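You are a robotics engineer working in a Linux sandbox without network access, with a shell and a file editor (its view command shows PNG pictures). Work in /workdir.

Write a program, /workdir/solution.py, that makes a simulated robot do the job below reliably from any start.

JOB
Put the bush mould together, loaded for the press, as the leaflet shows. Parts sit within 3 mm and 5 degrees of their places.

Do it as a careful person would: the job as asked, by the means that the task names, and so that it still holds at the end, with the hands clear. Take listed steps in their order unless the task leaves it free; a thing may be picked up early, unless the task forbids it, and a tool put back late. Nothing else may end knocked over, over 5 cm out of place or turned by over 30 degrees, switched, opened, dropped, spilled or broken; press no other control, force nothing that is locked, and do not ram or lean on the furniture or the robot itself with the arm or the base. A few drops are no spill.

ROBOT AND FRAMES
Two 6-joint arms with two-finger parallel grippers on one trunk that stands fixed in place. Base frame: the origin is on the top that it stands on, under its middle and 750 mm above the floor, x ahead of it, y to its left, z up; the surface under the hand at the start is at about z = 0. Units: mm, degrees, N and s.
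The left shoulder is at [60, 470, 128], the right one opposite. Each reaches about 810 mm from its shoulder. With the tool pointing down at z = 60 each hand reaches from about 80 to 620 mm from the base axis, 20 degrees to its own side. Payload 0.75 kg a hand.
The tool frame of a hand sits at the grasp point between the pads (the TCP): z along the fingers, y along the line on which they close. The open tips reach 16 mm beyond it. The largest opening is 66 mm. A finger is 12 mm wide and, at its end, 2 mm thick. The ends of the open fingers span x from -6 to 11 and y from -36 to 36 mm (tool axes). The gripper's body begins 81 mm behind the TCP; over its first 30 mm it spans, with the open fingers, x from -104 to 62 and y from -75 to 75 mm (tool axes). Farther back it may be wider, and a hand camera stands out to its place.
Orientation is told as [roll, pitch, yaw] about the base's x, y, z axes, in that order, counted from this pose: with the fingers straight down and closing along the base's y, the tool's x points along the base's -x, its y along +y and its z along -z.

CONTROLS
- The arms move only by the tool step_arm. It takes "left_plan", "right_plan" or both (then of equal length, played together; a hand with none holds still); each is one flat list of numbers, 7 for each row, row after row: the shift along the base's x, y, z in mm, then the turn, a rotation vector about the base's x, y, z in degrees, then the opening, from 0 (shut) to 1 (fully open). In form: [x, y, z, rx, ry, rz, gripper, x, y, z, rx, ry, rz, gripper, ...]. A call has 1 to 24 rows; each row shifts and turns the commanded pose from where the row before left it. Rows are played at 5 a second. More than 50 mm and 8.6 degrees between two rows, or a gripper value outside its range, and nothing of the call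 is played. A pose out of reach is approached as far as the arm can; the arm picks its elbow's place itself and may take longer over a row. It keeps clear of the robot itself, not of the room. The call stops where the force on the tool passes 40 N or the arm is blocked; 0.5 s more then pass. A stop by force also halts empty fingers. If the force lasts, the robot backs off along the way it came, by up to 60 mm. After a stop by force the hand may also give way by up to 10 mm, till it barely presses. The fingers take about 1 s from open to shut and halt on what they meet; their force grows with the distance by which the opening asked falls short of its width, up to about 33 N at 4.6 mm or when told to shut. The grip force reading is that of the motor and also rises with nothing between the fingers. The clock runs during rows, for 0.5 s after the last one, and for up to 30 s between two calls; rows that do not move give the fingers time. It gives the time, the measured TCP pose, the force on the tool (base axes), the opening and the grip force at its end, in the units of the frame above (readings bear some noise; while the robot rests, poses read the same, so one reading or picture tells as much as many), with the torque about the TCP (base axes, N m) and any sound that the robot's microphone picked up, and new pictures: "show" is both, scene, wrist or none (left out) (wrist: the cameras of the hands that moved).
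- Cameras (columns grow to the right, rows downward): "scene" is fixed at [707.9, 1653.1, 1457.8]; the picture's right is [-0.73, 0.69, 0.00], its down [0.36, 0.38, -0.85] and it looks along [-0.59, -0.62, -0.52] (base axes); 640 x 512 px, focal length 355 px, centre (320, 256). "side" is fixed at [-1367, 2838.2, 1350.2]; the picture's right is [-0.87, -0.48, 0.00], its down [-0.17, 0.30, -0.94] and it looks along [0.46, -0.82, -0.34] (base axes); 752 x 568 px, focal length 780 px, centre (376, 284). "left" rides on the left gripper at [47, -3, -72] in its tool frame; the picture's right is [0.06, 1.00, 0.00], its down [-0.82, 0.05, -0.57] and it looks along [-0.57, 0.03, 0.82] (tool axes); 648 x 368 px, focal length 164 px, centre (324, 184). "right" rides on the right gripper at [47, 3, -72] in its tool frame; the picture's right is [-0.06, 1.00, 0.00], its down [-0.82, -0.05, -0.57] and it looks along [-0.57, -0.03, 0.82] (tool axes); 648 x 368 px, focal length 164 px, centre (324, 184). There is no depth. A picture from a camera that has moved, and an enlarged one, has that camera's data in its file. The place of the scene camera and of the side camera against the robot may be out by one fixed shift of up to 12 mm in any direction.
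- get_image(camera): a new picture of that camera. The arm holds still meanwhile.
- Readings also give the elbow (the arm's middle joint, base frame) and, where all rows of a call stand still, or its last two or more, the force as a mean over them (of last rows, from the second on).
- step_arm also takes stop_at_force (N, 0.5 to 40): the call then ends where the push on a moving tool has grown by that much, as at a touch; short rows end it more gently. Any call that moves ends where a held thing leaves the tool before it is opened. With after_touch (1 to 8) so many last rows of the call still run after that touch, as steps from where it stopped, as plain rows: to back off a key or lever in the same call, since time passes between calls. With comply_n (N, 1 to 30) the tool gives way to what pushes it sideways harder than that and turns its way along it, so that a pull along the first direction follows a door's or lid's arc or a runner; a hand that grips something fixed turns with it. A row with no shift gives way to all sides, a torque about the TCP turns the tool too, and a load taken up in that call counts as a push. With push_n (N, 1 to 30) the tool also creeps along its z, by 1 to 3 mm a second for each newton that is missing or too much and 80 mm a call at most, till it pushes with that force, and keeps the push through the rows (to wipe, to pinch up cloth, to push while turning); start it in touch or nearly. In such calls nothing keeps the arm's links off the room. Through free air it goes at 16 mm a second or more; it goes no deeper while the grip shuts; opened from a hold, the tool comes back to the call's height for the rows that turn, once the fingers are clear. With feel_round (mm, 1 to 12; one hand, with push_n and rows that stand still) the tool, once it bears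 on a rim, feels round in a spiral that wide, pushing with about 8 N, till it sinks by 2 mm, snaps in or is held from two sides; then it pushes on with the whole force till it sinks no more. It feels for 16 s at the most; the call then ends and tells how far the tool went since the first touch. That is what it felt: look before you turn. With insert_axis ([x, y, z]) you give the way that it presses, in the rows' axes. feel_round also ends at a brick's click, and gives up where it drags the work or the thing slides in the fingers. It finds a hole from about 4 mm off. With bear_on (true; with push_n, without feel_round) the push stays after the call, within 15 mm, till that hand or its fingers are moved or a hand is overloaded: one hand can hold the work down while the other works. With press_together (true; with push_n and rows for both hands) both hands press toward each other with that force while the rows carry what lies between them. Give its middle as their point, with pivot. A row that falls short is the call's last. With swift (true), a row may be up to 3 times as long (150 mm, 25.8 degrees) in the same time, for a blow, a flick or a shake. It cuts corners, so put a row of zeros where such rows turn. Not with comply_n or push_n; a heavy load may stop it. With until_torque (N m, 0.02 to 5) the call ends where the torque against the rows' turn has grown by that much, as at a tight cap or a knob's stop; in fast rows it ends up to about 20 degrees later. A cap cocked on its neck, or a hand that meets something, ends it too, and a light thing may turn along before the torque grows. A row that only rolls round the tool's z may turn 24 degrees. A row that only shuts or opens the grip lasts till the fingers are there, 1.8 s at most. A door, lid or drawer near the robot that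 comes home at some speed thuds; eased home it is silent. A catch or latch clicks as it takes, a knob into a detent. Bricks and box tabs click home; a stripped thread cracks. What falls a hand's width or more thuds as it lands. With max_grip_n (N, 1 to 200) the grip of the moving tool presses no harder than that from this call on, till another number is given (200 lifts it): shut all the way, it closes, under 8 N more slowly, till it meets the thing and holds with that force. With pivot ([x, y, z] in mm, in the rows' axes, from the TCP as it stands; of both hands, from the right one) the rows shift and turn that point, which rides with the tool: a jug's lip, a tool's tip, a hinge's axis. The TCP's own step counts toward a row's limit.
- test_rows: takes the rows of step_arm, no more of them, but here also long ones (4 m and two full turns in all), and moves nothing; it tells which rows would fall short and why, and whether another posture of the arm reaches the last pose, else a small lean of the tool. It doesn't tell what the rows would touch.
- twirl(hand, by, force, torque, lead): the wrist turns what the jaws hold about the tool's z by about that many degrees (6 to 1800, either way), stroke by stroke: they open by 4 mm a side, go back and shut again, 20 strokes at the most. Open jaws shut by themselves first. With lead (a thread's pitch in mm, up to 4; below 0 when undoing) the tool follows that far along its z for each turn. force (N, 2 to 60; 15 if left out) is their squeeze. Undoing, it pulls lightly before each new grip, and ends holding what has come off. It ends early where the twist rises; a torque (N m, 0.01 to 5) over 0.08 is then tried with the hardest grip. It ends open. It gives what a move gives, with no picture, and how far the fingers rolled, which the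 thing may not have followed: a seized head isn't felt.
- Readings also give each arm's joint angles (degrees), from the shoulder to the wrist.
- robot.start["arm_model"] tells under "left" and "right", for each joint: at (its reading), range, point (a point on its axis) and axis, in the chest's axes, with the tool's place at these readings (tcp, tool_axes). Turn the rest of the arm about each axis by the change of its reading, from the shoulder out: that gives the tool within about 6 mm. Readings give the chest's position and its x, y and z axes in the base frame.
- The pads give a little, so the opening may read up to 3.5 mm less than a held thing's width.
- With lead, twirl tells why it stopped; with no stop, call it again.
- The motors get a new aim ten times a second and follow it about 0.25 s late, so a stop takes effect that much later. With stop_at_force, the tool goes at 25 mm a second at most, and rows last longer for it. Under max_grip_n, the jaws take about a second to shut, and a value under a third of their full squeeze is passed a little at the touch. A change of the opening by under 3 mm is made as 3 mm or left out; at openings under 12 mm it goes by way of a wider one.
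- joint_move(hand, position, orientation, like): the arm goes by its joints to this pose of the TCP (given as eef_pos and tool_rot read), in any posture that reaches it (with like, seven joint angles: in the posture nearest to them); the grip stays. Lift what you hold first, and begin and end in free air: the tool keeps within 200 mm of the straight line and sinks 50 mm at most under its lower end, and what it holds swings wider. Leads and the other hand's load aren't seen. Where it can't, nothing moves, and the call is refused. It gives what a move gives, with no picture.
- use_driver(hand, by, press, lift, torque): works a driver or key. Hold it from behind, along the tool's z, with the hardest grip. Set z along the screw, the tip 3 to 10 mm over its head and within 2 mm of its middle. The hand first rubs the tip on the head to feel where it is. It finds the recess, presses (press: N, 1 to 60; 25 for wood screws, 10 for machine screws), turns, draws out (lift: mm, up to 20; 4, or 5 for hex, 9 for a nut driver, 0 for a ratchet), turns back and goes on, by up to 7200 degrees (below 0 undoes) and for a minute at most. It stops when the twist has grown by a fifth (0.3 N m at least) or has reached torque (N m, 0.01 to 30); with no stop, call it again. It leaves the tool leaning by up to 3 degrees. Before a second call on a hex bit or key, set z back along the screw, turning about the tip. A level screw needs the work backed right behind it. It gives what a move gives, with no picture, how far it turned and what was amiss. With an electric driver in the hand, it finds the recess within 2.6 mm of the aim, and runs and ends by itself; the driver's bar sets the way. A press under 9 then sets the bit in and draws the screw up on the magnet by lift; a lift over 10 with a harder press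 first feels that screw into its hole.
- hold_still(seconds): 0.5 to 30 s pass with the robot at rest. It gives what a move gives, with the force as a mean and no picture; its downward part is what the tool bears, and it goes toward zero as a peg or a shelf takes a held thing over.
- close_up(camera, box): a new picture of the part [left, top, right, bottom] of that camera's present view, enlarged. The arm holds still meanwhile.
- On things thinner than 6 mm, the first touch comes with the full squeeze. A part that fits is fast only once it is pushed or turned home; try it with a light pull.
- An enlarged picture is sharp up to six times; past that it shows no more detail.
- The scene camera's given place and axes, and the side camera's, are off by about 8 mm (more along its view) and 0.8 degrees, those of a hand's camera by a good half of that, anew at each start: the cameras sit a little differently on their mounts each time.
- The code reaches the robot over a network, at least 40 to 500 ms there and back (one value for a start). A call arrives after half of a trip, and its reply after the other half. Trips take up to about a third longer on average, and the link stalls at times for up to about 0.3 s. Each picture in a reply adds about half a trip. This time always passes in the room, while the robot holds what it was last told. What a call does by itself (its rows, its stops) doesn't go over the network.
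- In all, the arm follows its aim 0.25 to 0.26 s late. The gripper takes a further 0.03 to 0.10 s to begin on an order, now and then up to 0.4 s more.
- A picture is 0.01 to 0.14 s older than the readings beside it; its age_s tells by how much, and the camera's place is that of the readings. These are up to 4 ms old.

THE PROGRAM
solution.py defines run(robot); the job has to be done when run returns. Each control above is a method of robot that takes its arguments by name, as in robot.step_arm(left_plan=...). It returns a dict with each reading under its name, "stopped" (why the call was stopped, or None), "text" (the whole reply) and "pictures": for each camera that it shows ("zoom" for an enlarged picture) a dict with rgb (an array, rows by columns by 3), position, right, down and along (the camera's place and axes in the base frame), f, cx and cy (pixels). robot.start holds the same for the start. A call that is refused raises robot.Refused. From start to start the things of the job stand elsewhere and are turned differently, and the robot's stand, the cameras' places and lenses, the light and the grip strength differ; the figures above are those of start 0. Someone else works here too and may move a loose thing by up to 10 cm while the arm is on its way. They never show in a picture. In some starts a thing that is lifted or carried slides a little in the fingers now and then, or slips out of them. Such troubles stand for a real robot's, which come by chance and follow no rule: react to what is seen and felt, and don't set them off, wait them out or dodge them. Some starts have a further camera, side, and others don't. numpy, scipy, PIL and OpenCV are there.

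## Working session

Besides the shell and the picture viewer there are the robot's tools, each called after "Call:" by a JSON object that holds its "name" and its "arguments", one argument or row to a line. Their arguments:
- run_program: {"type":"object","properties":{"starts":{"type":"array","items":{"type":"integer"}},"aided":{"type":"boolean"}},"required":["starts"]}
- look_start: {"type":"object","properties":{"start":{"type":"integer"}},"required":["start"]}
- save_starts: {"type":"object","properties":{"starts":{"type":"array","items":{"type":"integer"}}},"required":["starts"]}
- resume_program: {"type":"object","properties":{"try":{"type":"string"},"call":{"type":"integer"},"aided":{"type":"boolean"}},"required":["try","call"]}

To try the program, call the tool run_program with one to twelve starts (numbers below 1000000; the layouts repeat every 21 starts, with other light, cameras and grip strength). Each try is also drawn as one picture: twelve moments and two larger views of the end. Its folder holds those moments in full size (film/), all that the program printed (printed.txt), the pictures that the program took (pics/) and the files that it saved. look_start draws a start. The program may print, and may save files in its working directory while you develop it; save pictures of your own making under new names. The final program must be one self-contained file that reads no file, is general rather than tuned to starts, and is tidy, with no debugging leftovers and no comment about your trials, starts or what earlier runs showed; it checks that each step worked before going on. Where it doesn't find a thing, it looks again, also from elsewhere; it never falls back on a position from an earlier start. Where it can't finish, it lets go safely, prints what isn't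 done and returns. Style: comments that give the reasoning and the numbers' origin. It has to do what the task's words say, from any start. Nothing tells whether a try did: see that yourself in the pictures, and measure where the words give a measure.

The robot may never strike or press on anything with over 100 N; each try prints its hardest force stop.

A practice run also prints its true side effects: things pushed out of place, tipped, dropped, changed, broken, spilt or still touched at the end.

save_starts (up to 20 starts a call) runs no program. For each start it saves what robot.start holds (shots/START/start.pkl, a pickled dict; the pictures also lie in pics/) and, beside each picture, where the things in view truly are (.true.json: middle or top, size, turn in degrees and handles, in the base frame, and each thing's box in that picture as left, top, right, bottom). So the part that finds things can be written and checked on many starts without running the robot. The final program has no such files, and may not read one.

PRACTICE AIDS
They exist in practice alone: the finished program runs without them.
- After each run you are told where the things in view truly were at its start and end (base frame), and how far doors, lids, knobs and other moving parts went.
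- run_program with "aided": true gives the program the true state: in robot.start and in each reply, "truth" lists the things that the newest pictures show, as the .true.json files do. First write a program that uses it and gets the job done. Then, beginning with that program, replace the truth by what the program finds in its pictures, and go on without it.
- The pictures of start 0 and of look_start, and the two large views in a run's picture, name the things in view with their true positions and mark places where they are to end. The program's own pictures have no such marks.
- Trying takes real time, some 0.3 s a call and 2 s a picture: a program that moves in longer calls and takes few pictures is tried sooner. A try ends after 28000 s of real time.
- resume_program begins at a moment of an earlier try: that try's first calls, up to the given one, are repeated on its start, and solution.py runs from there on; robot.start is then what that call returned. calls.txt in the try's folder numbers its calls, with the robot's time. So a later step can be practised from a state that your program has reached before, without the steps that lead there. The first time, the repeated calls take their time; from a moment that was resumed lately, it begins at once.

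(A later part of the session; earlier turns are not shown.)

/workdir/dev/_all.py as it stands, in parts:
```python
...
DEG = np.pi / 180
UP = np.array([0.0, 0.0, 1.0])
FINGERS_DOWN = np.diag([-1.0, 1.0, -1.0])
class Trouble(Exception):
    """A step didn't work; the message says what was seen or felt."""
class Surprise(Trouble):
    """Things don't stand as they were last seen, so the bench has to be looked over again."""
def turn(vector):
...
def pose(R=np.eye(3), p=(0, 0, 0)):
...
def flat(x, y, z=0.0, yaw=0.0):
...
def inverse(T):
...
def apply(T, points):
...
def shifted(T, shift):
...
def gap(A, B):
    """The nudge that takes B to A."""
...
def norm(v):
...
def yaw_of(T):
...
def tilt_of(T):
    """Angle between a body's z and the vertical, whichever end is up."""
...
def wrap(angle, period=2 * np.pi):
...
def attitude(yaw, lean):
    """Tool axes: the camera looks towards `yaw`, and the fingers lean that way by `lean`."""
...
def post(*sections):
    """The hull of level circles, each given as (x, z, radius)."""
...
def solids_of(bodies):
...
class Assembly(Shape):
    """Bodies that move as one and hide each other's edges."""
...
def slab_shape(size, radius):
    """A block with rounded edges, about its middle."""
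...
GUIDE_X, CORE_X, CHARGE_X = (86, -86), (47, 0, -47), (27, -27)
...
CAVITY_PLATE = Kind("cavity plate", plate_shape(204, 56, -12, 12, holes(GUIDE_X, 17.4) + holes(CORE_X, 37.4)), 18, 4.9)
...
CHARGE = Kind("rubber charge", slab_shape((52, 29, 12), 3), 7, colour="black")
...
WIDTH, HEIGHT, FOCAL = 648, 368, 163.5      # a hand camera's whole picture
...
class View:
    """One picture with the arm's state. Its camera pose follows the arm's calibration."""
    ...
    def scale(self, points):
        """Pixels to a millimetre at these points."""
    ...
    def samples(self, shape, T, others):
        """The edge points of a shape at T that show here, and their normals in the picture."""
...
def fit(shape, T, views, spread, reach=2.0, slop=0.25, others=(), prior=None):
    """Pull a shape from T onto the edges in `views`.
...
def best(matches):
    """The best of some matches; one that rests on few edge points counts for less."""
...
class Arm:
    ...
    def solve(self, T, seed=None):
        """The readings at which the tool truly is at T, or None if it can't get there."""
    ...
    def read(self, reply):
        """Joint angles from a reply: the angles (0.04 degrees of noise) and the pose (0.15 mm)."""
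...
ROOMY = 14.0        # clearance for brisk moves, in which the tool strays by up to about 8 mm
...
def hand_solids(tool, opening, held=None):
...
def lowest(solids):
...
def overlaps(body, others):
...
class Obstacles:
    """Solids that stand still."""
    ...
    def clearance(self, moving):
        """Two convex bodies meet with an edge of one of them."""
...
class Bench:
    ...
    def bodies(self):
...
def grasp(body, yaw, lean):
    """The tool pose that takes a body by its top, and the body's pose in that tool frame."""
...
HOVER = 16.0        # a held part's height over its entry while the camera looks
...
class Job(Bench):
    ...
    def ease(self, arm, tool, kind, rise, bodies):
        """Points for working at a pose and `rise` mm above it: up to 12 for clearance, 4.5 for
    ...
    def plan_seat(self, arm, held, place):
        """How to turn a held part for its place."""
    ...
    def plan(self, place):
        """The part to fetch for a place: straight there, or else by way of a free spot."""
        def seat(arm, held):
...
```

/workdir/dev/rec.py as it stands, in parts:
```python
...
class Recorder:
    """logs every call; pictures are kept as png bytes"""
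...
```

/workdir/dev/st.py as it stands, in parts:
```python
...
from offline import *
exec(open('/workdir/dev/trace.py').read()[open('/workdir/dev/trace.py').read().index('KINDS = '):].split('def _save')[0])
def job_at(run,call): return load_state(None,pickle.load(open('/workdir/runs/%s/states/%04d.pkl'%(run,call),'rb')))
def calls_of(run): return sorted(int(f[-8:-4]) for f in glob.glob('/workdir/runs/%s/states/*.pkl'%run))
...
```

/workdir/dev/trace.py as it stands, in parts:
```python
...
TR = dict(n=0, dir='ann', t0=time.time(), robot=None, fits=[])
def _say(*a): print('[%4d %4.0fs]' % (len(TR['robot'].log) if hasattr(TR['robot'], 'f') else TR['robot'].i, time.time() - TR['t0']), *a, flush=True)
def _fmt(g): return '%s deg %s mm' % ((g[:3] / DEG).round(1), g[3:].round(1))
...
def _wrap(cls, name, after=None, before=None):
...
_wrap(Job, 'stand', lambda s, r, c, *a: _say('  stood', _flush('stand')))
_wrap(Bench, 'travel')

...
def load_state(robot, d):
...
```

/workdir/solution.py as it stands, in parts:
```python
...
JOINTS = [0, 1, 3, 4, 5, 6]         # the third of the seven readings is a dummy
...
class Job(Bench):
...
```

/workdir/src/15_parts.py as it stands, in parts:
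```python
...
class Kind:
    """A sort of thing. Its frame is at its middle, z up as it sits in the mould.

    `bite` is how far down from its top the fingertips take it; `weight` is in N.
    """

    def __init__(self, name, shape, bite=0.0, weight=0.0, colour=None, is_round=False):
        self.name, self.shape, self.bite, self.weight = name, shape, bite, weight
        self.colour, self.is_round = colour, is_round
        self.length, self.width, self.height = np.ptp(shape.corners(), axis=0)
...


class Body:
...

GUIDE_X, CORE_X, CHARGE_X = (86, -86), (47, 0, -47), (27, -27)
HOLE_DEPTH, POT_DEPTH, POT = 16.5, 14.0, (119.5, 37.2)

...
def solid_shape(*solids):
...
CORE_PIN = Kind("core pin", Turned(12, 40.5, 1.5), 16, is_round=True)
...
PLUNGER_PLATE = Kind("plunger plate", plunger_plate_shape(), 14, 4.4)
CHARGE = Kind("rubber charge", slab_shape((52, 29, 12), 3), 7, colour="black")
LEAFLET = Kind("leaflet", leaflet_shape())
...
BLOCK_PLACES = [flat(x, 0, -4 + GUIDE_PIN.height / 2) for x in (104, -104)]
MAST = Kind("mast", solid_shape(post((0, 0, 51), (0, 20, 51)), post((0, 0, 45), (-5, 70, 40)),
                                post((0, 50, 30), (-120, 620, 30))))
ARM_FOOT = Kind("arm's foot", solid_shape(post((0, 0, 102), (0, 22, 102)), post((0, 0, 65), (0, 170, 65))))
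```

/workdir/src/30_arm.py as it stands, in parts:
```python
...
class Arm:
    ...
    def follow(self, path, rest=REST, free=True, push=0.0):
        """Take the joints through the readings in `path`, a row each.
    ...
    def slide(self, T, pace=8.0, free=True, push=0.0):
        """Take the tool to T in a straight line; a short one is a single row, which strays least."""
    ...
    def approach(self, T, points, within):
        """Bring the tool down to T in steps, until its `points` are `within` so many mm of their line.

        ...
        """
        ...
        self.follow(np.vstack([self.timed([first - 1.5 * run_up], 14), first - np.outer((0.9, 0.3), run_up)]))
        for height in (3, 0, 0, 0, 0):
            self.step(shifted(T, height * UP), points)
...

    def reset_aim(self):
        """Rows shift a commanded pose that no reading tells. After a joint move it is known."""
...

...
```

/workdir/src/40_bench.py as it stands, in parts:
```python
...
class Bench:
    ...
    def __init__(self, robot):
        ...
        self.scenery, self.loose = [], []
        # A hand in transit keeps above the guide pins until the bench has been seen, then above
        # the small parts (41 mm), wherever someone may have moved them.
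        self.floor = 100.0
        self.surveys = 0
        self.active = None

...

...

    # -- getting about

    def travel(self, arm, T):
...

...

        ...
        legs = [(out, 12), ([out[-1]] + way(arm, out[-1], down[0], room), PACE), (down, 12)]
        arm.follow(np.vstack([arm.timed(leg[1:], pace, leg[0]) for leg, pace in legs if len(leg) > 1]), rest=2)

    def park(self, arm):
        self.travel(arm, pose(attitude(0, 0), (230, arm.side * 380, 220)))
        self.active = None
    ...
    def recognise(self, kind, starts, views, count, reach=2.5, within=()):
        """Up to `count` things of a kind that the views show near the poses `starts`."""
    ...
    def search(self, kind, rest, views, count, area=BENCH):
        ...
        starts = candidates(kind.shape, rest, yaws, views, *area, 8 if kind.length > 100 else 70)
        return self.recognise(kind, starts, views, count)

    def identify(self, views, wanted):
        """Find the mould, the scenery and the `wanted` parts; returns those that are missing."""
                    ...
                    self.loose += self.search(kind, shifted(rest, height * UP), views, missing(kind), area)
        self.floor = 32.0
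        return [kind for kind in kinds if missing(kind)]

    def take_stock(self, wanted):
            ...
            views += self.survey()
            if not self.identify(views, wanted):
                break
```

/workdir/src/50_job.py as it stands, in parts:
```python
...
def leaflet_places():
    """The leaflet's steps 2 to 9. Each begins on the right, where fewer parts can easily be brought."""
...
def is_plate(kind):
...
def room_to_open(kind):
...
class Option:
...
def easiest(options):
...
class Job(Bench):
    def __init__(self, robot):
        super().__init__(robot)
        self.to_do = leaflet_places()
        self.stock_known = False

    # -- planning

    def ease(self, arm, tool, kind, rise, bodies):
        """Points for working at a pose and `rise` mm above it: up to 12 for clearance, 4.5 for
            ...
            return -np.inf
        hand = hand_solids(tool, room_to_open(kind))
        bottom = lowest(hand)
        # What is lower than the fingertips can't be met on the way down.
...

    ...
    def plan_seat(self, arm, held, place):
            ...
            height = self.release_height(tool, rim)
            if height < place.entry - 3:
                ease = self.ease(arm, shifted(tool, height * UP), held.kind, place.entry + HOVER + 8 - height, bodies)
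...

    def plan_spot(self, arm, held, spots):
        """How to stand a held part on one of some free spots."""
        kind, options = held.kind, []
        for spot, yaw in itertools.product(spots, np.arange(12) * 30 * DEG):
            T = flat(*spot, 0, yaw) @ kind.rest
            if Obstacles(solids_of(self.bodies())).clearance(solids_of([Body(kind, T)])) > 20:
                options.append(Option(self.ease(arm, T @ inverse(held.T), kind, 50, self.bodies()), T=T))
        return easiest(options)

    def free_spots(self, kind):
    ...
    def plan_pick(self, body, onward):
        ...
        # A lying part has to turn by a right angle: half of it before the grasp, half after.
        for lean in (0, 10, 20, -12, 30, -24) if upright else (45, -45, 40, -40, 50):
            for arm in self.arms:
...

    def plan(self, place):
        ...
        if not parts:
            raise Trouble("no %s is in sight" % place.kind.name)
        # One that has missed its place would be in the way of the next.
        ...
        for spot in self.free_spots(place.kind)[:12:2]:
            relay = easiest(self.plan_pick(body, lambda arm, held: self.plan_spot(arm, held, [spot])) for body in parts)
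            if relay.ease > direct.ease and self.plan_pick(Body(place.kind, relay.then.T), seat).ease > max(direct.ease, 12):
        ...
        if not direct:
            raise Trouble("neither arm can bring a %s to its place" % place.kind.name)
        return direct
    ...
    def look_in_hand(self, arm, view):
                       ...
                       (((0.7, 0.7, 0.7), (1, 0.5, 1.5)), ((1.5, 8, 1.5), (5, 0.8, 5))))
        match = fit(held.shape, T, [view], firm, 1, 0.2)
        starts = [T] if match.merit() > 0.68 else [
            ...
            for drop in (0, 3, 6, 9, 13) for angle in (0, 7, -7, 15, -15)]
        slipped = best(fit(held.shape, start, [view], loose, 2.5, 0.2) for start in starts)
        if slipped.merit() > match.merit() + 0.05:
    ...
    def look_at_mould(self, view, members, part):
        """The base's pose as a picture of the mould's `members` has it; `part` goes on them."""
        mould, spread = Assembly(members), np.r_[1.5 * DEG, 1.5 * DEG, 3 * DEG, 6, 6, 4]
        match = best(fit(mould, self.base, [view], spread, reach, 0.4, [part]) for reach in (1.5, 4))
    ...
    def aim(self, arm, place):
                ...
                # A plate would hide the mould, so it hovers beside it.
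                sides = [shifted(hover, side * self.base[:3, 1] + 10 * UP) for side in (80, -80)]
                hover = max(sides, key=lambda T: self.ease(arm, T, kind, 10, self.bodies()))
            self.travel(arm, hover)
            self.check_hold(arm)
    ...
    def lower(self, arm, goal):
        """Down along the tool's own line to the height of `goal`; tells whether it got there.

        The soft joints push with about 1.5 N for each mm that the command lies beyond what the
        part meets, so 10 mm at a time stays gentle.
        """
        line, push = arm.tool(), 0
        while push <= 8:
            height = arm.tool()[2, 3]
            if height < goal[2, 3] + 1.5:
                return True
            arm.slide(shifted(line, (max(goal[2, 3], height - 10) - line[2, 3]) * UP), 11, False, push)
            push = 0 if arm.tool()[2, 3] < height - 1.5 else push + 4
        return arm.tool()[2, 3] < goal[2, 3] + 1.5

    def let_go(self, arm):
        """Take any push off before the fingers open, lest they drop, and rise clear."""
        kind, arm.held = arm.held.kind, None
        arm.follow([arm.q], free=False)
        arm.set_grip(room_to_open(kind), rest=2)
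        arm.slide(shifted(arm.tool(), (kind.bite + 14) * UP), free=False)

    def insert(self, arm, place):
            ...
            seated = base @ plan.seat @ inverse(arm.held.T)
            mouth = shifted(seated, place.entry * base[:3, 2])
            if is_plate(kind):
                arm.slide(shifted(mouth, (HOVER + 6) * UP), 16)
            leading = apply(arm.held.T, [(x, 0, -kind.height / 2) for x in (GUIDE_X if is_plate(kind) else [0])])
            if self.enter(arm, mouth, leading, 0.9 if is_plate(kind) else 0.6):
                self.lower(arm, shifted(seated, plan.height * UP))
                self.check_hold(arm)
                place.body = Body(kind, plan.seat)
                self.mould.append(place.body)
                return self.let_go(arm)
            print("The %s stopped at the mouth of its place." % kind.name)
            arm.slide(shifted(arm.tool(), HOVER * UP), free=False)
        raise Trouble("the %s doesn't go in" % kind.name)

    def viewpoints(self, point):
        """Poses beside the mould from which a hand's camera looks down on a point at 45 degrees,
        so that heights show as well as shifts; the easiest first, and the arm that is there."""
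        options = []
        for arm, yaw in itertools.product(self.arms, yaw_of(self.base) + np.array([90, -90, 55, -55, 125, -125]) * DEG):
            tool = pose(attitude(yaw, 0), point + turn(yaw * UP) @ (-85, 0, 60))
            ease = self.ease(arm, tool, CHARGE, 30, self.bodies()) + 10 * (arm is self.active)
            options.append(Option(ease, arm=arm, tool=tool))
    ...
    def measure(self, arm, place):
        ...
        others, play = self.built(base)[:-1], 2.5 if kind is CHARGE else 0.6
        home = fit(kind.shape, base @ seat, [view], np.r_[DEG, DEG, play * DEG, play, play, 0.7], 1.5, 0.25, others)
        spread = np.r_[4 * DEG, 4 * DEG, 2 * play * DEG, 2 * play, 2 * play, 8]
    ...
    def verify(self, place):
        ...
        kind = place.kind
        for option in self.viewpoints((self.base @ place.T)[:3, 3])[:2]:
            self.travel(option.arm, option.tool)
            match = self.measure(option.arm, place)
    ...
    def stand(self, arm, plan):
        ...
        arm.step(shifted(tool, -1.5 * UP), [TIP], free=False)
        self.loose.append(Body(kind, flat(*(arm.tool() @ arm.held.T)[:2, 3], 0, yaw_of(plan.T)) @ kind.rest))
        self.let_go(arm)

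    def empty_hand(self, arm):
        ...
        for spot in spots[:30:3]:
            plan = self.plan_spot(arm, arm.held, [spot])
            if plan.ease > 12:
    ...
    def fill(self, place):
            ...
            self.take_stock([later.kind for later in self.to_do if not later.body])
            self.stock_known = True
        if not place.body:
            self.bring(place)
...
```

View /tmp/v.png

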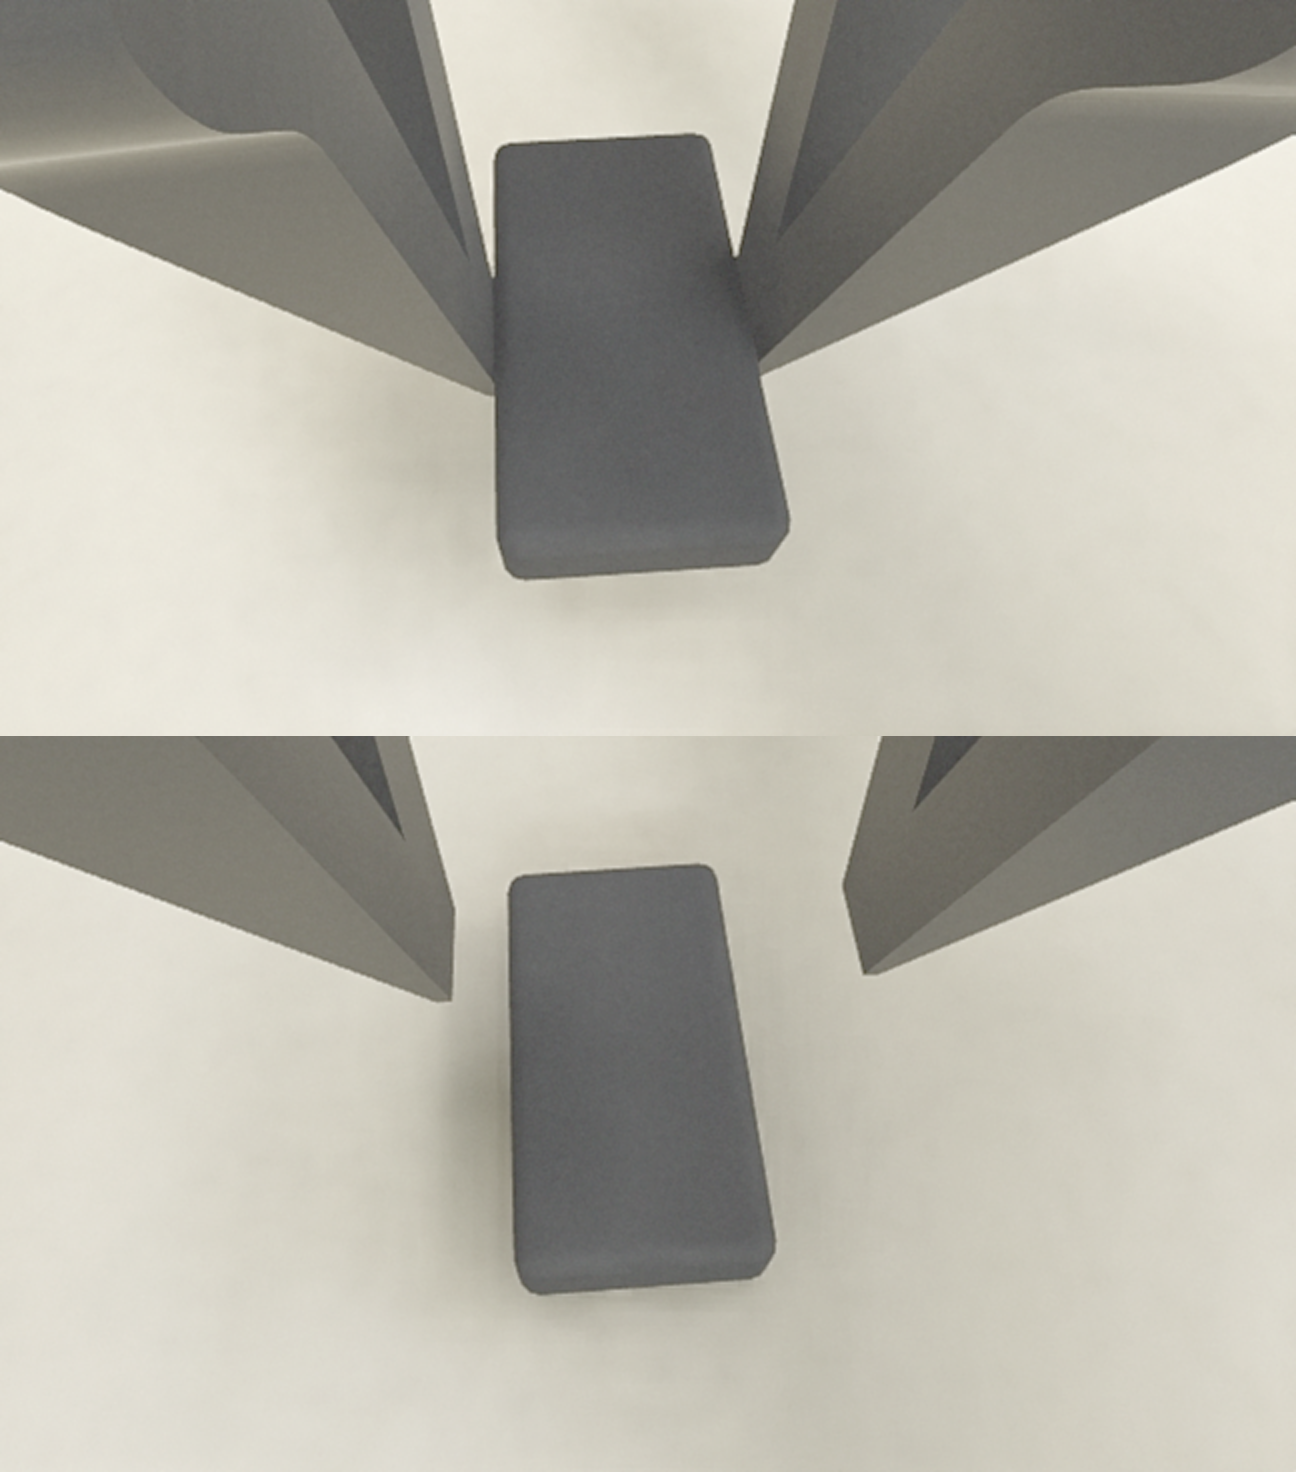

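```bash
cd /workdir && python3 - <<'EOF'
import re
p='src/15_parts.py';s=open(p).read()
s=s.replace("(47, 0, -47), (27, -27)","(47, 0, -47), (28.5, -28.5)").replace("16.5, 14.0, (119.5, 37.2)","16.5, 16.0, (119.5, 37.2)")
s=s.replace('''MAST = Kind("mast", solid_shape(post((0, 0, 51), (0, 20, 51)), post((0, 0, 45), (-5, 70, 40)),
                                post((0, 50, 30), (-120, 620, 30))))''','''MAST = Kind("mast", solid_shape(post((0, 0, 49), (0, 52, 49)), post((0, 50, 43), (0, 118, 34)),
                                post((0, 100, 24), (-150, 620, 24))))''')
s=s.replace('''CHARGE = Kind("rubber charge", slab_shape((52, 29, 12), 3), 7, colour="black")''','''CHARGE = Kind("rubber charge", slab_shape((52, 29, 12), 2), 6.5, colour="black", gripped=slab_shape((52, 28.35, 12), 2))''')
s=s.replace('''    `bite` is how far down from its top the fingertips take it; `weight` is in N.
    """

    def __init__(self, name, shape, bite=0.0, weight=0.0, colour=None, is_round=False):
        self.name, self.shape, self.bite, self.weight = name, shape, bite, weight
        self.colour, self.is_round = colour, is_round''','''    `bite` is how far down from its top the fingertips take it; `weight` is in N; `gripped` is
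    the shape of a soft thing between the fingers.
    """

    def __init__(self, name, shape, bite=0.0, weight=0.0, colour=None, is_round=False, gripped=None):
        self.name, self.shape, self.bite, self.weight = name, shape, bite, weight
        self.colour, self.is_round, self.gripped = colour, is_round, gripped or shape''')
open(p,'w').write(s)
EOF
grep -n -B12 -A12 "neither arm" runs/015_start5/printed.txt | cut -c1-330 | head -50
cd dev && cat > an27.py <<'EOF'
from st import *
run='015_start5';print(calls_of(run))
j=job_at(run,213);j.own=[Body(MAST,np.eye(4))]+j.own[1:]
pl=j.to_do[0];print(pl.kind.name,pl.T[0,3],j.base[:3,3],yaw_of(j.base)/DEG)
for b in j.loose: print(b.kind.name,b.T[:3,3],round(tilt_of(b.T)/DEG),b.T[:3,2])
b=[b for b in j.loose if b.kind is CORE_PIN and tilt_of(b.T)>1][0]
others=[o for o in j.bodies() if o is not b]
for arm in j.arms:
  for lean in (45,-45,40,-40,50,30,60):
    for yaw in (0,np.pi):
        tool,held=grasp(b,yaw,lean*DEG);q=arm.solve(tool)
        e=j.ease(arm,tool,b.kind,60,others)
        hand=hand_solids(tool,22)
        print(arm.name,lean,round(yaw),None if q is None else (q/DEG).round(),'low %.1f %.1f'%(lowest(hand[:2]),lowest(hand[2:])),'clear %.1f'%Obstacles(solids_of(others)).clearance(hand),'ease %.1f'%e,'seat %.1f'%j.plan_seat(arm,held,pl).ease)
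EOF
python3 an27.py
```

```text
94-[ 201  420s]     step off 0.66 z 66.5 [-0.2  0.2 -0. ] deg [-0.  -0.5  0.2] mm F [-0.1  1.2  1.6] 
95-[ 202  421s]     step off 0.48 z 64.3 [-0.1  0.1 -0.1] deg [ 0.1 -0.4 -2. ] mm F [1.  3.  1.3] 
96-[ 203  422s]     step off 0.43 z 62.7 [ 0.   0.1 -0.1] deg [ 0.2 -0.4  1.5] mm F [1.4 1.6 2.7] (0,)
97-[ 204  423s]     step off 0.28 z 62.2 [ 0.   0.1 -0.1] deg [ 0.2 -0.3  2. ] mm F [0.6 0.  1.4] (np.int64(0),)
98-[ 205  425s]     step off 0.44 z 56.9 [ 0.2  0.  -0. ] deg [-0.4  0.  -2.8] mm F [1.1 2.7 2.6] (np.int64(4),)
99-[ 205  425s]   enter: True
100-[ 206  426s]     slide z 48.8 [ 0.3 -0.1  0. ] deg [ 0.3 -0.1  1.5] mm F [1.  1.5 1. ] (0,)
101-[ 207  428s]     slide z 49.3 [-0.  0.  0.] deg [0.4 0.3 2. ] mm F [-3.8 -9.8 -0.4] (0,)
102-[ 208  429s]     slide z 46.2 [ 0.1 -0.1 -0.3] deg [-0.1 -0.  -1.1] mm F [-0.5 -0.3  6.8] (4,)
103-[ 208  429s]   lower: True [ 0.4 -0.  -0.3] deg [-0.4 -0.  -1.1] mm F [-0.5 -0.3  6.8]
104-[ 213  437s]   SITS core pin [-0.4  0.5 -0. ] deg [-0.1  0.1  0.5] mm home 0.64 raised 0.65
105-[ 213  437s]        #12 merits 0.64/56 0.64/57 0.64/103
106:[ 213  438s]   ! plan neither arm can bring a core pin to its place 
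107:[ 213  438s]   ! fill neither arm can bring a core pin to its place 
108:Trying again: neither arm can bring a core pin to its place.
109:[ 213  438s]   ! plan neither arm can bring a core pin to its place 
110:[ 213  438s]   ! fill neither arm can bring a core pin to its place 
111:Trying again: neither arm can bring a core pin to its place.
112:[ 213  439s]   ! plan neither arm can bring a core pin to its place 
113:[ 213  439s]   ! fill neither arm can bring a core pin to its place 
114:Trying again: neither arm can bring a core pin to its place.
115:[ 213  439s]   ! plan neither arm can bring a core pin to its place 
116:[ 213  439s]   ! fill neither arm can bring a core pin to its place 
117:Trying again: neither arm can bring a core pin to its place.
118:[ 213  440s]   ! plan neither arm can bring a core pin to its place 
119:[ 213  440s]   ! fill neither arm can bring a core pin to its place 
120:Trying again: neither arm can bring a core pin to its place.
121:[ 213  440s]   ! plan neither arm can bring a core pin to its place 
122:[ 213  440s]   ! fill neither arm can bring a core pin to its place 
123:Trying again: neither arm can bring a core pin to its place.
124:[ 213  441s]   ! plan neither arm can bring a core pin to its place 
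125:[ 213  441s]   ! fill neither arm can bring a core pin to its place 
126:Trying again: neither arm can bring a core pin to its place.
127:[ 213  442s]   ! plan neither arm can bring a core pin to its place 
128:[ 213  442s]   ! fill neither arm can bring a core pin to its place 
129:Stopping, as neither arm can bring a core pin to its place. Not in the mould: core pin, inner tube, inner tube, inner tube, cavity plate, outer shell, outer shell, outer shell, pot plate, rubber charge, rubber charge, plunger plate.
130-[ 216  450s] end
[41, 94, 117, 148, 158, 213]
core pin -47.0 [256.41  15.58  12.  ] -80.428653285111
cavity plate [ 101.82 -188.97   12.67] 0 [ 0. -0.  1.]
pot plate [ 242.86 -269.68   10.4 ] 1 [-0.01 -0.01  1.  ]
plunger plate [ 375.42 -247.58   11.11] 1 [ 0.01 -0.    1.  ]
rubber charge [ 93.1  163.5    6.58] 0 [ 0. -0.  1.]
rubber charge [ 40.02 321.55   5.84] 0 [ 0. -0.  1.]
outer shell [262.26 285.81  12.6 ] 0 [ 0. -0.  1.]
outer shell [405.59 247.99  11.66] 0 [ 0. -0.  1.]
outer shell [ 95.39 253.81  12.11] 0 [-0.  0.  1.]
inner tube [297.48 355.28  12.02] 0 [0. 0. 1.]
inner tube [274.59 224.24  12.48] 0 [0. 0. 1.]
inner tube [250.54 179.7   12.39] 0 [0. 0. 1.]
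core pin [175.2   53.41   5.19] 90 [0.92 0.38 0.  ]
left 45 0 [ 93.  37.  87. -35.  83. 127.] low 0.4 20.1 clear -32.2 ease -inf seat 19.9
left 45 3 [  52.   32.   97.   51.   73. -133.] low 0.4 20.1 clear -15.9 ease -inf seat 19.9
left -45 0 [51. 32. 97. 51. 73. 46.] low 0.4 -2.3 clear -15.9 ease -inf seat 19.6
left -45 3 [ 93.  38.  86. -35.  83. -53.] low 0.4 -2.3 clear -35.9 ease -inf seat 19.6
left 40 0 [ 91.  35.  89. -32.  80. 125.] low 0.3 28.3 clear -20.3 ease -inf seat 18.8
left 40 3 [  53.   30.   98.   47.   70. -130.] low 0.4 28.3 clear -16.5 ease -inf seat 18.8
left -40 0 [53. 30. 98. 47. 70. 50.] low 0.4 9.8 clear -16.5 ease -inf seat 20.0
left -40 3 [ 92.  36.  88. -32.  80. -55.] low 0.3 9.8 clear -25.3 ease -inf seat 20.0
left 50 0 [ 94.  40.  85. -38.  87. 129.] low 0.5 11.9 clear -39.7 ease -inf seat 19.0
left 50 3 [  50.   34.   97.   54.   76. -136.] low 0.5 11.9 clear -16.2 ease -inf seat 19.0
left 30 0 [ 87.  31.  92. -24.  73. 119.] low 0.2 43.8 clear 8.5 ease 16.8 seat -inf
left 30 3 [  57.   27.   99.   38.   65. -121.] low 0.2 43.8 clear -11.7 ease -inf seat -inf
left 60 0 [ 96.  45.  82. -44.  94. 131.] low 0.6 -4.8 clear -44.9 ease -inf seat 18.6
left 60 3 [  47.   39.   95.   61.   83. -141.] low 0.6 -4.8 clear -12.8 ease -inf seat 18.6
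right 45 0 [ 94.  35.  92. -55.  54. 109.] low 0.4 20.1 clear -32.2 ease -inf seat 19.5
right 45 3 None low 0.4 20.1 clear -15.9 ease -inf seat 19.5
right -45 0 None low 0.4 -2.3 clear -15.9 ease -inf seat 19.4
right -45 3 [ 94.  35.  92. -56.  54. -70.] low 0.4 -2.3 clear -35.9 ease -inf seat 19.4
right 40 0 [ 92.  34.  90. -48.  53. 102.] low 0.3 28.3 clear -20.3 ease -inf seat 18.3
right 40 3 None low 0.4 28.3 clear -16.5 ease -inf seat 18.3
right -40 0 None low 0.4 9.8 clear -16.5 ease -inf seat 19.6
right -40 3 [ 93.  34.  91. -49.  53. -77.] low 0.3 9.8 clear -25.3 ease -inf seat 19.6
right 50 0 [ 95.  36.  93. -62.  56. 115.] low 0.5 11.9 clear -39.7 ease -inf seat 18.5
right 50 3 None low 0.5 11.9 clear -16.2 ease -inf seat 18.5
right 30 0 [ 89.  34.  86. -33.  54.  87.] low 0.2 43.8 clear 8.5 ease 16.8 seat -inf
right 30 3 None low 0.2 43.8 clear -11.7 ease -inf seat -inf
right 60 0 [ 98.  39.  95. -74.  62. 127.] low 0.6 -4.8 clear -44.9 ease -inf seat 18.2
right 60 3 None low 0.6 -4.8 clear -12.8 ease -inf seat 18.2
```

```bash
cd /workdir/dev && cat > an28.py <<'EOF'
from st import *
run='015_start12'
j=job_at(run,309);arm=j.arms[1];pl=j.to_do[0]
body=[b for b in j.loose if b.kind is CAVITY_PLATE][0]
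tool,held=grasp(body,0,0);plan=j.plan_seat(arm,held,pl);arm.opening=55.7
hover=shifted(j.base@plan.seat@inverse(held.T),(pl.entry+HOVER)*UP)
mould=Assembly(j.mould)
for side,along,up in [(s,a,u) for s in(80,100,120,150) for a in(0,40,80) for u in(10,50)]:
    T=shifted(hover,side*hover[:3,1]+along*hover[:3,0]+up*UP);q=arm.solve(T)
    if q is None: print(side,along,up,'no');continue
    arm.q=q;v=View(arm,dict(f=FOCAL,cx=324,cy=184,rgb=np.zeros((368,648,3),np.uint8)))
    P,uv,n=v.samples(mould,j.base,[Body(CAVITY_PLATE,T@held.T)])
    local=apply(inverse(v.camera),P);pull=np.c_[n,-(n*local[:,:2]).sum(1)/local[:,2]];pull=v.f/local[:,2:]*pull@v.camera[:3,:3].T
    J=np.c_[np.cross(P-j.base[:3,3],pull),pull];C=np.linalg.inv(J.T@J/8+np.diag(1/np.r_[.3*DEG,.3*DEG,2*DEG,5,5,1.5]**2))
    out=[]
    for x in GUIDE_X:
        r=j.base[:3,:3]@(x,0,82);H=np.c_[np.cross(np.eye(3),r).T,np.eye(3)];out.append(np.sqrt(np.trace((H@C@H.T)[:2,:2])))
    print(side,along,up,len(P),'px %.1f'%np.median(v.scale(P)),np.round(out,2),'x range',apply(inverse(j.base),P)[:,0].min().round(),apply(inverse(j.base),P)[:,0].max().round())
EOF
python3 an28.py
```

```text
80 0 10 300 px 1.0 [0.75 0.9 ] x range -90.0 93.0
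80 0 50 71 px 0.9 [1.21 1.76] x range -60.0 93.0
80 40 10 305 px 1.0 [0.63 0.6 ] x range -110.0 110.0
80 40 50 95 px 0.8 [0.98 1.11] x range -91.0 110.0
80 80 10 362 px 0.7 [0.7  0.62] x range -110.0 110.0
80 80 50 100 px 0.7 [1.07 1.23] x range -110.0 110.0
100 0 10 680 px 1.0 [0.6 0.8] x range -45.0 94.0
100 0 50 369 px 0.8 [0.77 0.82] x range -60.0 93.0
100 40 10 517 px 1.0 [0.64 0.86] x range -110.0 110.0
100 40 50 340 px 0.8 [0.8  0.87] x range -93.0 110.0
100 80 10 476 px 0.9 [0.7  0.59] x range -110.0 110.0
100 80 50 302 px 0.8 [0.83 0.81] x range -110.0 110.0
120 0 10 724 px 1.0 [0.64 0.79] x range -45.0 94.0
120 0 50 891 px 0.8 [0.62 0.67] x range -63.0 94.0
120 40 10 551 px 1.0 [0.68 1.15] x range -110.0 110.0
120 40 50 716 px 0.8 [0.71 0.95] x range -24.0 110.0
120 80 10 389 px 0.9 [0.85 1.04] x range -110.0 110.0
120 80 50 485 px 0.8 [0.87 0.96] x range -110.0 110.0
150 0 10 762 px 1.0 [0.65 0.77] x range -48.0 96.0
150 0 50 1002 px 0.8 [0.61 0.65] x range -66.0 110.0
150 40 10 634 px 1.0 [0.67 0.87] x range -110.0 110.0
150 40 50 762 px 0.8 [0.78 0.95] x range -24.0 110.0
150 80 10 463 px 0.9 [0.85 1.01] x range -110.0 110.0
150 80 50 486 px 0.8 [0.99 1.76] x range -110.0 110.0
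```

```bash
cd /workdir && python3 - <<'EOF'
def sub(p,pairs):
    s=open(p).read()
    for a,b in pairs:
        assert s.count(a)==1,(p,a,s.count(a))
        s=s.replace(a,b)
    open(p,'w').write(s)
sub('src/30_arm.py',[
("for height in (3, 0, 0, 0, 0):","for height in (3,) + (0,) * 7:"),
('''    def reset_aim(self):''','''    def relax(self):
        """Take any push off, lest the hand drop when it lets go."""
        self.follow([self.q], free=False)

    def reset_aim(self):'''),
])
sub('src/40_bench.py',[
('''        # A hand in transit keeps above the guide pins until the bench has been seen, then above
        # the small parts (41 mm), wherever someone may have moved them.
        self.floor = 100.0
''','''        self.floor = 100.0      # a hand in transit keeps ROOMY above this: at first the guide pins
        self.stock_known = False
'''),
('''    # -- getting about
''','''    def forget(self):
        """Until the bench has been seen again, there may even be a plate on top of the guide pins."""
        self.floor, self.stock_known = 120.0, False

    # -- getting about
'''),
('''if len(leg) > 1]), rest=2)
''','''if len(leg) > 1]), rest=2)
        if norm(gap(arm.tool(), T)[3:]) > 20:
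            raise Surprise("something holds the %s hand back" % arm.name)
'''),
('''        self.floor = 32.0
        return''','''        return'''),
('''            if not self.identify(views, wanted):
                break
''','''            if not self.identify(views, wanted):
                break
        # From now on it is enough to keep above the small parts (41 mm), wherever someone moves them.
        self.floor, self.stock_known = 32.0, True
'''),
('''        return self.recognise(kind, starts, views, count)
''','''        found = self.recognise(kind, starts, views, count)
        if tilt_of(rest) > 1:
            # Seen from one side only, a standing pin looks like one that lies with an end at its foot.
            upright = shifted(kind.rest, (rest[2, 3] - kind.width / 2) * UP)
            ends = [flat(*apply(body.T, along * kind.height * UP)[:2]) @ upright
                    for body in found for along in np.linspace(-0.6, 0.6, 13)]
            standing = self.recognise(kind, ends, views, count)
            found = standing + [body for body in found if not overlaps(body, standing)]
        return found[:count]
'''),
])
sub('src/50_job.py',[
('''        self.to_do = leaflet_places()
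        self.stock_known = False
''','''        self.to_do = leaflet_places()
'''),
("def ease(self, arm, tool, kind, rise, bodies):","def ease(self, arm, tool, kind, rise, bodies, held=None):"),
("hand = hand_solids(tool, room_to_open(kind))\n","hand = hand_solids(tool, room_to_open(kind), held)\n"),
("if height < place.entry - 3:","if height < place.entry - 2:"),
('''        """How to stand a held part on one of some free spots."""
        kind, options = held.kind, []
        for spot, yaw in itertools.product(spots, np.arange(12) * 30 * DEG):
            T = flat(*spot, 0, yaw) @ kind.rest
            if Obstacles(solids_of(self.bodies())).clearance(solids_of([Body(kind, T)])) > 20:
                options.append(Option(self.ease(arm, T @ inverse(held.T), kind, 50, self.bodies()), T=T))
        return easiest(options)
''','''        """How to stand a held part on a free spot, or else to lay it there with room to turn it up."""
        kind, bodies, options = held.kind, self.bodies(), []
        x, _, z = FINGERS_DOWN @ held.T[:3, 2]
        lying = pose(attitude(0, wrap(np.arctan2(-z, x), np.pi)) @ held.T[:3, :3], kind.width / 2 * UP)
        obstacles = Obstacles(solids_of(bodies))
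        for rest, yaw in itertools.product([kind.rest] + [lying] * kind.is_round, np.arange(12) * 30 * DEG):
            body = Body(kind, flat(*spot, 0, yaw) @ rest)
            if obstacles.clearance(solids_of([body])) > 20:
                tools = [body.T @ inverse(held.T)] + [grasp(body, 0, 45 * DEG)[0]] * (rest is lying)
                ease = min(self.ease(arm, tool, kind, 50, bodies) for tool in tools)
                options.append(Option(ease - 3 * (rest is lying), T=body.T))
        return easiest(options)
'''),
("def plan_spot(self, arm, held, spots):","def plan_spot(self, arm, held, spot):"),
("self.plan_spot(arm, held, [spot])) for body","self.plan_spot(arm, held, spot)) for body"),
("plan = self.plan_spot(arm, arm.held, [spot])","plan = self.plan_spot(arm, arm.held, spot)"),
("else (45, -45, 40, -40, 50):","else (45, -45, 40, -40, 50, 25, -25, 0):"),
('''raise Trouble("no %s is in sight"''','''raise Surprise("no %s is in sight"'''),
('''raise Trouble("neither arm can bring''','''raise Surprise("neither arm can bring'''),
("match = fit(held.shape, T, [view], firm, 1, 0.2)","match = fit(held.kind.gripped, T, [view], firm, 1, 0.2)"),
("best(fit(held.shape, start, [view], loose","best(fit(held.kind.gripped, start, [view], loose"),
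("np.r_[1.5 * DEG, 1.5 * DEG, 3 * DEG, 6, 6, 4]","np.r_[0.3 * DEG, 0.3 * DEG, 2 * DEG, 5, 5, 1.5]"),
('''                sides = [shifted(hover, side * self.base[:3, 1] + 10 * UP) for side in (80, -80)]
                hover = max(sides, key=lambda T: self.ease(arm, T, kind, 10, self.bodies()))
''','''                sides = {side: shifted(hover, side * self.base[:3, 1] + 0.3 * abs(side) * UP) for side in (130, -130, 95, -95)}
                hover = sides[max(sides, key=lambda side: abs(side) / 7
                                  + self.ease(arm, sides[side], kind, 10, self.bodies(), arm.held))]
'''),
('''        """Down along the tool's own line to the height of `goal`; tells whether it got there.

        The soft joints push with about 1.5 N for each mm that the command lies beyond what the
        part meets, so 10 mm at a time stays gentle.
        """
        line, push = arm.tool(), 0
        while push <= 8:
            height = arm.tool()[2, 3]
            if height < goal[2, 3] + 1.5:
                return True
            arm.slide(shifted(line, (max(goal[2, 3], height - 10) - line[2, 3]) * UP), 11, False, push)
            push = 0 if arm.tool()[2, 3] < height - 1.5 else push + 4
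        return arm.tool()[2, 3] < goal[2, 3] + 1.5
''','''        """Straight down to `goal`; tells whether the tool got there, give or take 3 mm.

        The line lies halfway between where the part was seen to go and where it has been led.
        The soft joints push with about 1.5 N for each mm that the command lies beyond what the
        part meets, so 10 mm at a time stays gentle.
        """
        goal, push = shifted(goal, (arm.tool() - goal)[:3, 3] * (0.5, 0.5, 0)), 0
        height = arm.tool()[2, 3] - goal[2, 3]
        while push <= 8 and height > 1.5:
            arm.slide(shifted(goal, max(0, height - 10) * UP), 11, False, push)
            before, height = height, arm.tool()[2, 3] - goal[2, 3]
            push = 0 if height < before - 1.5 else push + 4
        return height < 3
'''),
('''        """Take any push off before the fingers open, lest they drop, and rise clear."""
        kind, arm.held = arm.held.kind, None
        arm.follow([arm.q], free=False)
''','''        kind, arm.held = arm.held.kind, None
        if kind is not CHARGE:      # which hangs free, and is to stay just where it is
            arm.relax()
'''),
('''            mouth = shifted(seated, place.entry * base[:3, 2])
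            if is_plate(kind):
                arm.slide(shifted(mouth, (HOVER + 6) * UP), 16)
            leading = apply(arm.held.T, [(x, 0, -kind.height / 2) for x in (GUIDE_X if is_plate(kind) else [0])])
            if self.enter(arm, mouth, leading, 0.9 if is_plate(kind) else 0.6):
                self.lower(arm, shifted(seated, plan.height * UP))
                self.check_hold(arm)
                place.body = Body(kind, plan.seat)
                self.mould.append(place.body)
                return self.let_go(arm)
            print("The %s stopped at the mouth of its place." % kind.name)
            arm.slide(shifted(arm.tool(), HOVER * UP), free=False)
''','''            mouth, release = (shifted(seated, height * UP) for height in (place.entry, plan.height))
            if is_plate(kind):
                arm.slide(shifted(mouth, (HOVER + 6) * UP), 16)
            ends = GUIDE_X if is_plate(kind) else (0,) if kind.is_round else (15, -15)
            leading = apply(arm.held.T, [(x, 0, -kind.height / 2) for x in ends])
            if kind is CHARGE:
                # The pot leaves it 3 mm of play and the fingers no room: it falls the last 11 mm.
                arm.approach(shifted(release, UP), leading, 0.6)
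                is_in = arm.tool()[2, 3] < release[2, 3] + 3.5
            else:
                is_in = self.enter(arm, mouth, leading, 0.9 if is_plate(kind) else 0.6) and self.lower(arm, release)
            self.check_hold(arm)
            if is_in:
                place.body = Body(kind, plan.seat)
                self.mould.append(place.body)
                return self.let_go(arm)
            print("The %s stopped %.0f mm above its place." % (kind.name, (arm.tool() - seated)[2, 3]))
            arm.relax()
            arm.slide(shifted(arm.tool(), ((mouth - arm.tool())[2, 3] + HOVER + 6) * UP), 6, False)
'''),
('''    def viewpoints(self, point):
        """Poses beside the mould from which a hand's camera looks down on a point at 45 degrees,
        so that heights show as well as shifts; the easiest first, and the arm that is there."""
        options = []
        for arm, yaw in itertools.product(self.arms, yaw_of(self.base) + np.array([90, -90, 55, -55, 125, -125]) * DEG):
            tool = pose(attitude(yaw, 0), point + turn(yaw * UP) @ (-85, 0, 60))
''','''    def viewpoints(self, point, slant):
        """Poses from which a hand's camera looks down on a point, `slant` off the vertical and
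        from 200 mm; the easiest first, and the arm that is there."""
        options, ahead = [], min(slant, 20 * DEG)       # farther on the fingers come into view
        for arm, yaw in itertools.product(self.arms, yaw_of(self.base) + np.array([90, -90, 55, -55, 125, -125]) * DEG):
            R = attitude(yaw, slant - ahead)
            tool = pose(R, point - R @ (arm.mount[:3, 3] + 200 * np.array([-np.sin(ahead), 0, np.cos(ahead)])))
'''),
('''np.r_[DEG, DEG, play * DEG, play, play, 0.7]''','''np.r_[0.4 * DEG, 0.4 * DEG, play * DEG, play, play, 0.5]'''),
('''        for option in self.viewpoints((self.base @ place.T)[:3, 3])[:2]:
''','''        # At 45 degrees heights show as well as shifts; but then the pot's walls mirror a charge.
        for option in self.viewpoints((self.base @ place.T)[:3, 3], (8 if kind is CHARGE else 45) * DEG)[:2]:
'''),
('''        self.loose.append(Body(kind, flat(*(arm.tool() @ arm.held.T)[:2, 3], 0, yaw_of(plan.T)) @ kind.rest))
''','''        self.loose.append(Body(kind, shifted(plan.T, (arm.tool() - tool)[:3, 3] * (1, 1, 0))))
'''),
('''                self.stock_known = False
                return self.let_go(arm)''','''                self.forget()
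                return self.let_go(arm)'''),
('''            self.stock_known = True
''',''),
('''                    self.stock_known = False
''','''                    self.forget()
'''),
])
EOF
cd dev && sed -i 's/^for arm in j.arms:/t=time.time();p=j.plan(pl);print(time.time()-t,p.arm.name,p.ease,p.lean\/DEG,p.then.__dict__)\nj.loose.remove(p.body);j.loose.append(Body(pl.kind,p.then.T));p=j.plan(pl);print(p.arm.name,p.ease,p.lean\/DEG,p.then.__dict__)\nfor arm in []:/' an27.py && python3 an27.py | tail -12
```

```text
inner tube [297.48 355.28  12.02] 0 [0. 0. 1.]
inner tube [274.59 224.24  12.48] 0 [0. 0. 1.]
inner tube [250.54 179.7   12.39] 0 [0. 0. 1.]
core pin [175.2   53.41   5.19] 90 [0.92 0.38 0.  ]
2.405791997909546 right 15.19727175706488 0.0 {'ease': np.float64(9.623472122705), 'T': array([[  0.  ,   0.87,   0.5 , 180.  ],
       [  0.  ,   0.5 ,  -0.87, -50.  ],
       [ -1.  ,   0.  ,   0.  ,   6.  ],
       [  0.  ,   0.  ,   0.  ,   1.  ]])}
right 15.621300437486276 45.0 {'ease': np.float64(19.4660652363941), 'seat': array([[ -0.26,  -0.97,   0.  , -47.  ],
       [  0.97,  -0.26,   0.  ,   0.  ],
       [  0.  ,   0.  ,   1.  ,  15.75],
       [  0.  ,   0.  ,   0.  ,   1.  ]]), 'height': 0.0}
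```

```bash
cd /workdir && cat > resume.sh <<'EOF'
#!/bin/bash
# resume.sh RUN:CALL ... : dev build that goes on from whichever saved state fits robot.start (else runs from the start)
cd /workdir
(cat src/[0-9]*.py dev/rec.py dev/trace.py; echo "_run = run"; echo "STATES = ["
for x in "$@"; do echo "'$(base64 -w0 runs/${x%%:*}/states/$(printf %04d ${x##*:}).pkl)',"; done; echo "]"; cat dev/tail_resume.py) > solution.py
python3 -m py_compile solution.py && rm -rf __pycache__ && wc -l solution.py
EOF
cat > dev/tail_resume.py <<'EOF'
def run(robot):
    robot = TR['robot'] = Recorder(robot); TR['t0'] = time.time()
    import base64
    st = robot.start
    print('start keys', list(st), st.get('time_s'))
    if st.get('time_s', 99) > 1:
        states = [pickle.loads(base64.b64decode(s)) for s in STATES]
        if 'left_joint angles' in st:
            state = min(states, key=lambda d: sum(norm(a['q'] / DEG - np.array(st[a['name'] + '_joint angles'])[JOINTS]) for a in d['arms']))
        else: state = states[0]
        job = load_state(robot, state)
        Job.__new__ = lambda cls, *a: job
        Job.__init__ = lambda s, r: None
        Job.calibrate = lambda s: None
    try: _run(robot)
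    except Exception: traceback.print_exc(); print(traceback.format_exc())
    _say('end')
EOF
python3 - <<'EOF'
s=open('/workdir/dev/trace.py').read()
s=s.replace("_wrap(Bench, 'travel')","_wrap(Bench, 'travel', lambda s, r, c, arm, T: _say('    travel off', _fmt(gap(arm.tool(), T))) if norm(gap(arm.tool(), T)[3:]) > 6 else None)")
open('/workdir/dev/trace.py','w').write(s)
EOF
sed -n 208,216p runs/015_start5/calls.txt | cut -c1-150; ls runs/015_start0/states; grep -n "PLAN rubber" runs/015_start0/printed.txt | head -3; sed -n 457,462p runs/015_start0/calls.txt | cut -c1-150; ./resume.sh 015_start5:213 015_start0:460
```

```text
208 410.4 s step_arm
209 411.5 s step_arm
210 413.5 s step_arm
211 415.2 s step_arm
212 418.5 s step_arm
213 418.7 s close_up
214 428.0 s step_arm
215 429.8 s step_arm
216 431.6 s step_arm
0041.pkl
0091.pkl
0113.pkl
0143.pkl
0164.pkl
0172.pkl
0223.pkl
0253.pkl
0280.pkl
0312.pkl
0345.pkl
0378.pkl
0401.pkl
0427.pkl
0460.pkl
0470.pkl
0488.pkl
0507.pkl
0526.pkl
0543.pkl
0560.pkl
0577.pkl
301:[ 460  976s] PLAN rubber charge 27.0 left from [354. 251.] ease 19.6/19.2 lean 10 
316:[ 479 1004s] PLAN rubber charge 27.0 left from [355. 249.] ease 19.7/19.2 lean 10 
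331:[ 497 1027s] PLAN rubber charge 27.0 left from [355. 250.] ease 19.7/19.2 lean 10 
457 820.6 s step_arm
458 822.3 s step_arm
459 826.5 s step_arm
460 826.6 s close_up
461 831.1 s step_arm
462 835.0 s step_arm
1863 solution.py
```

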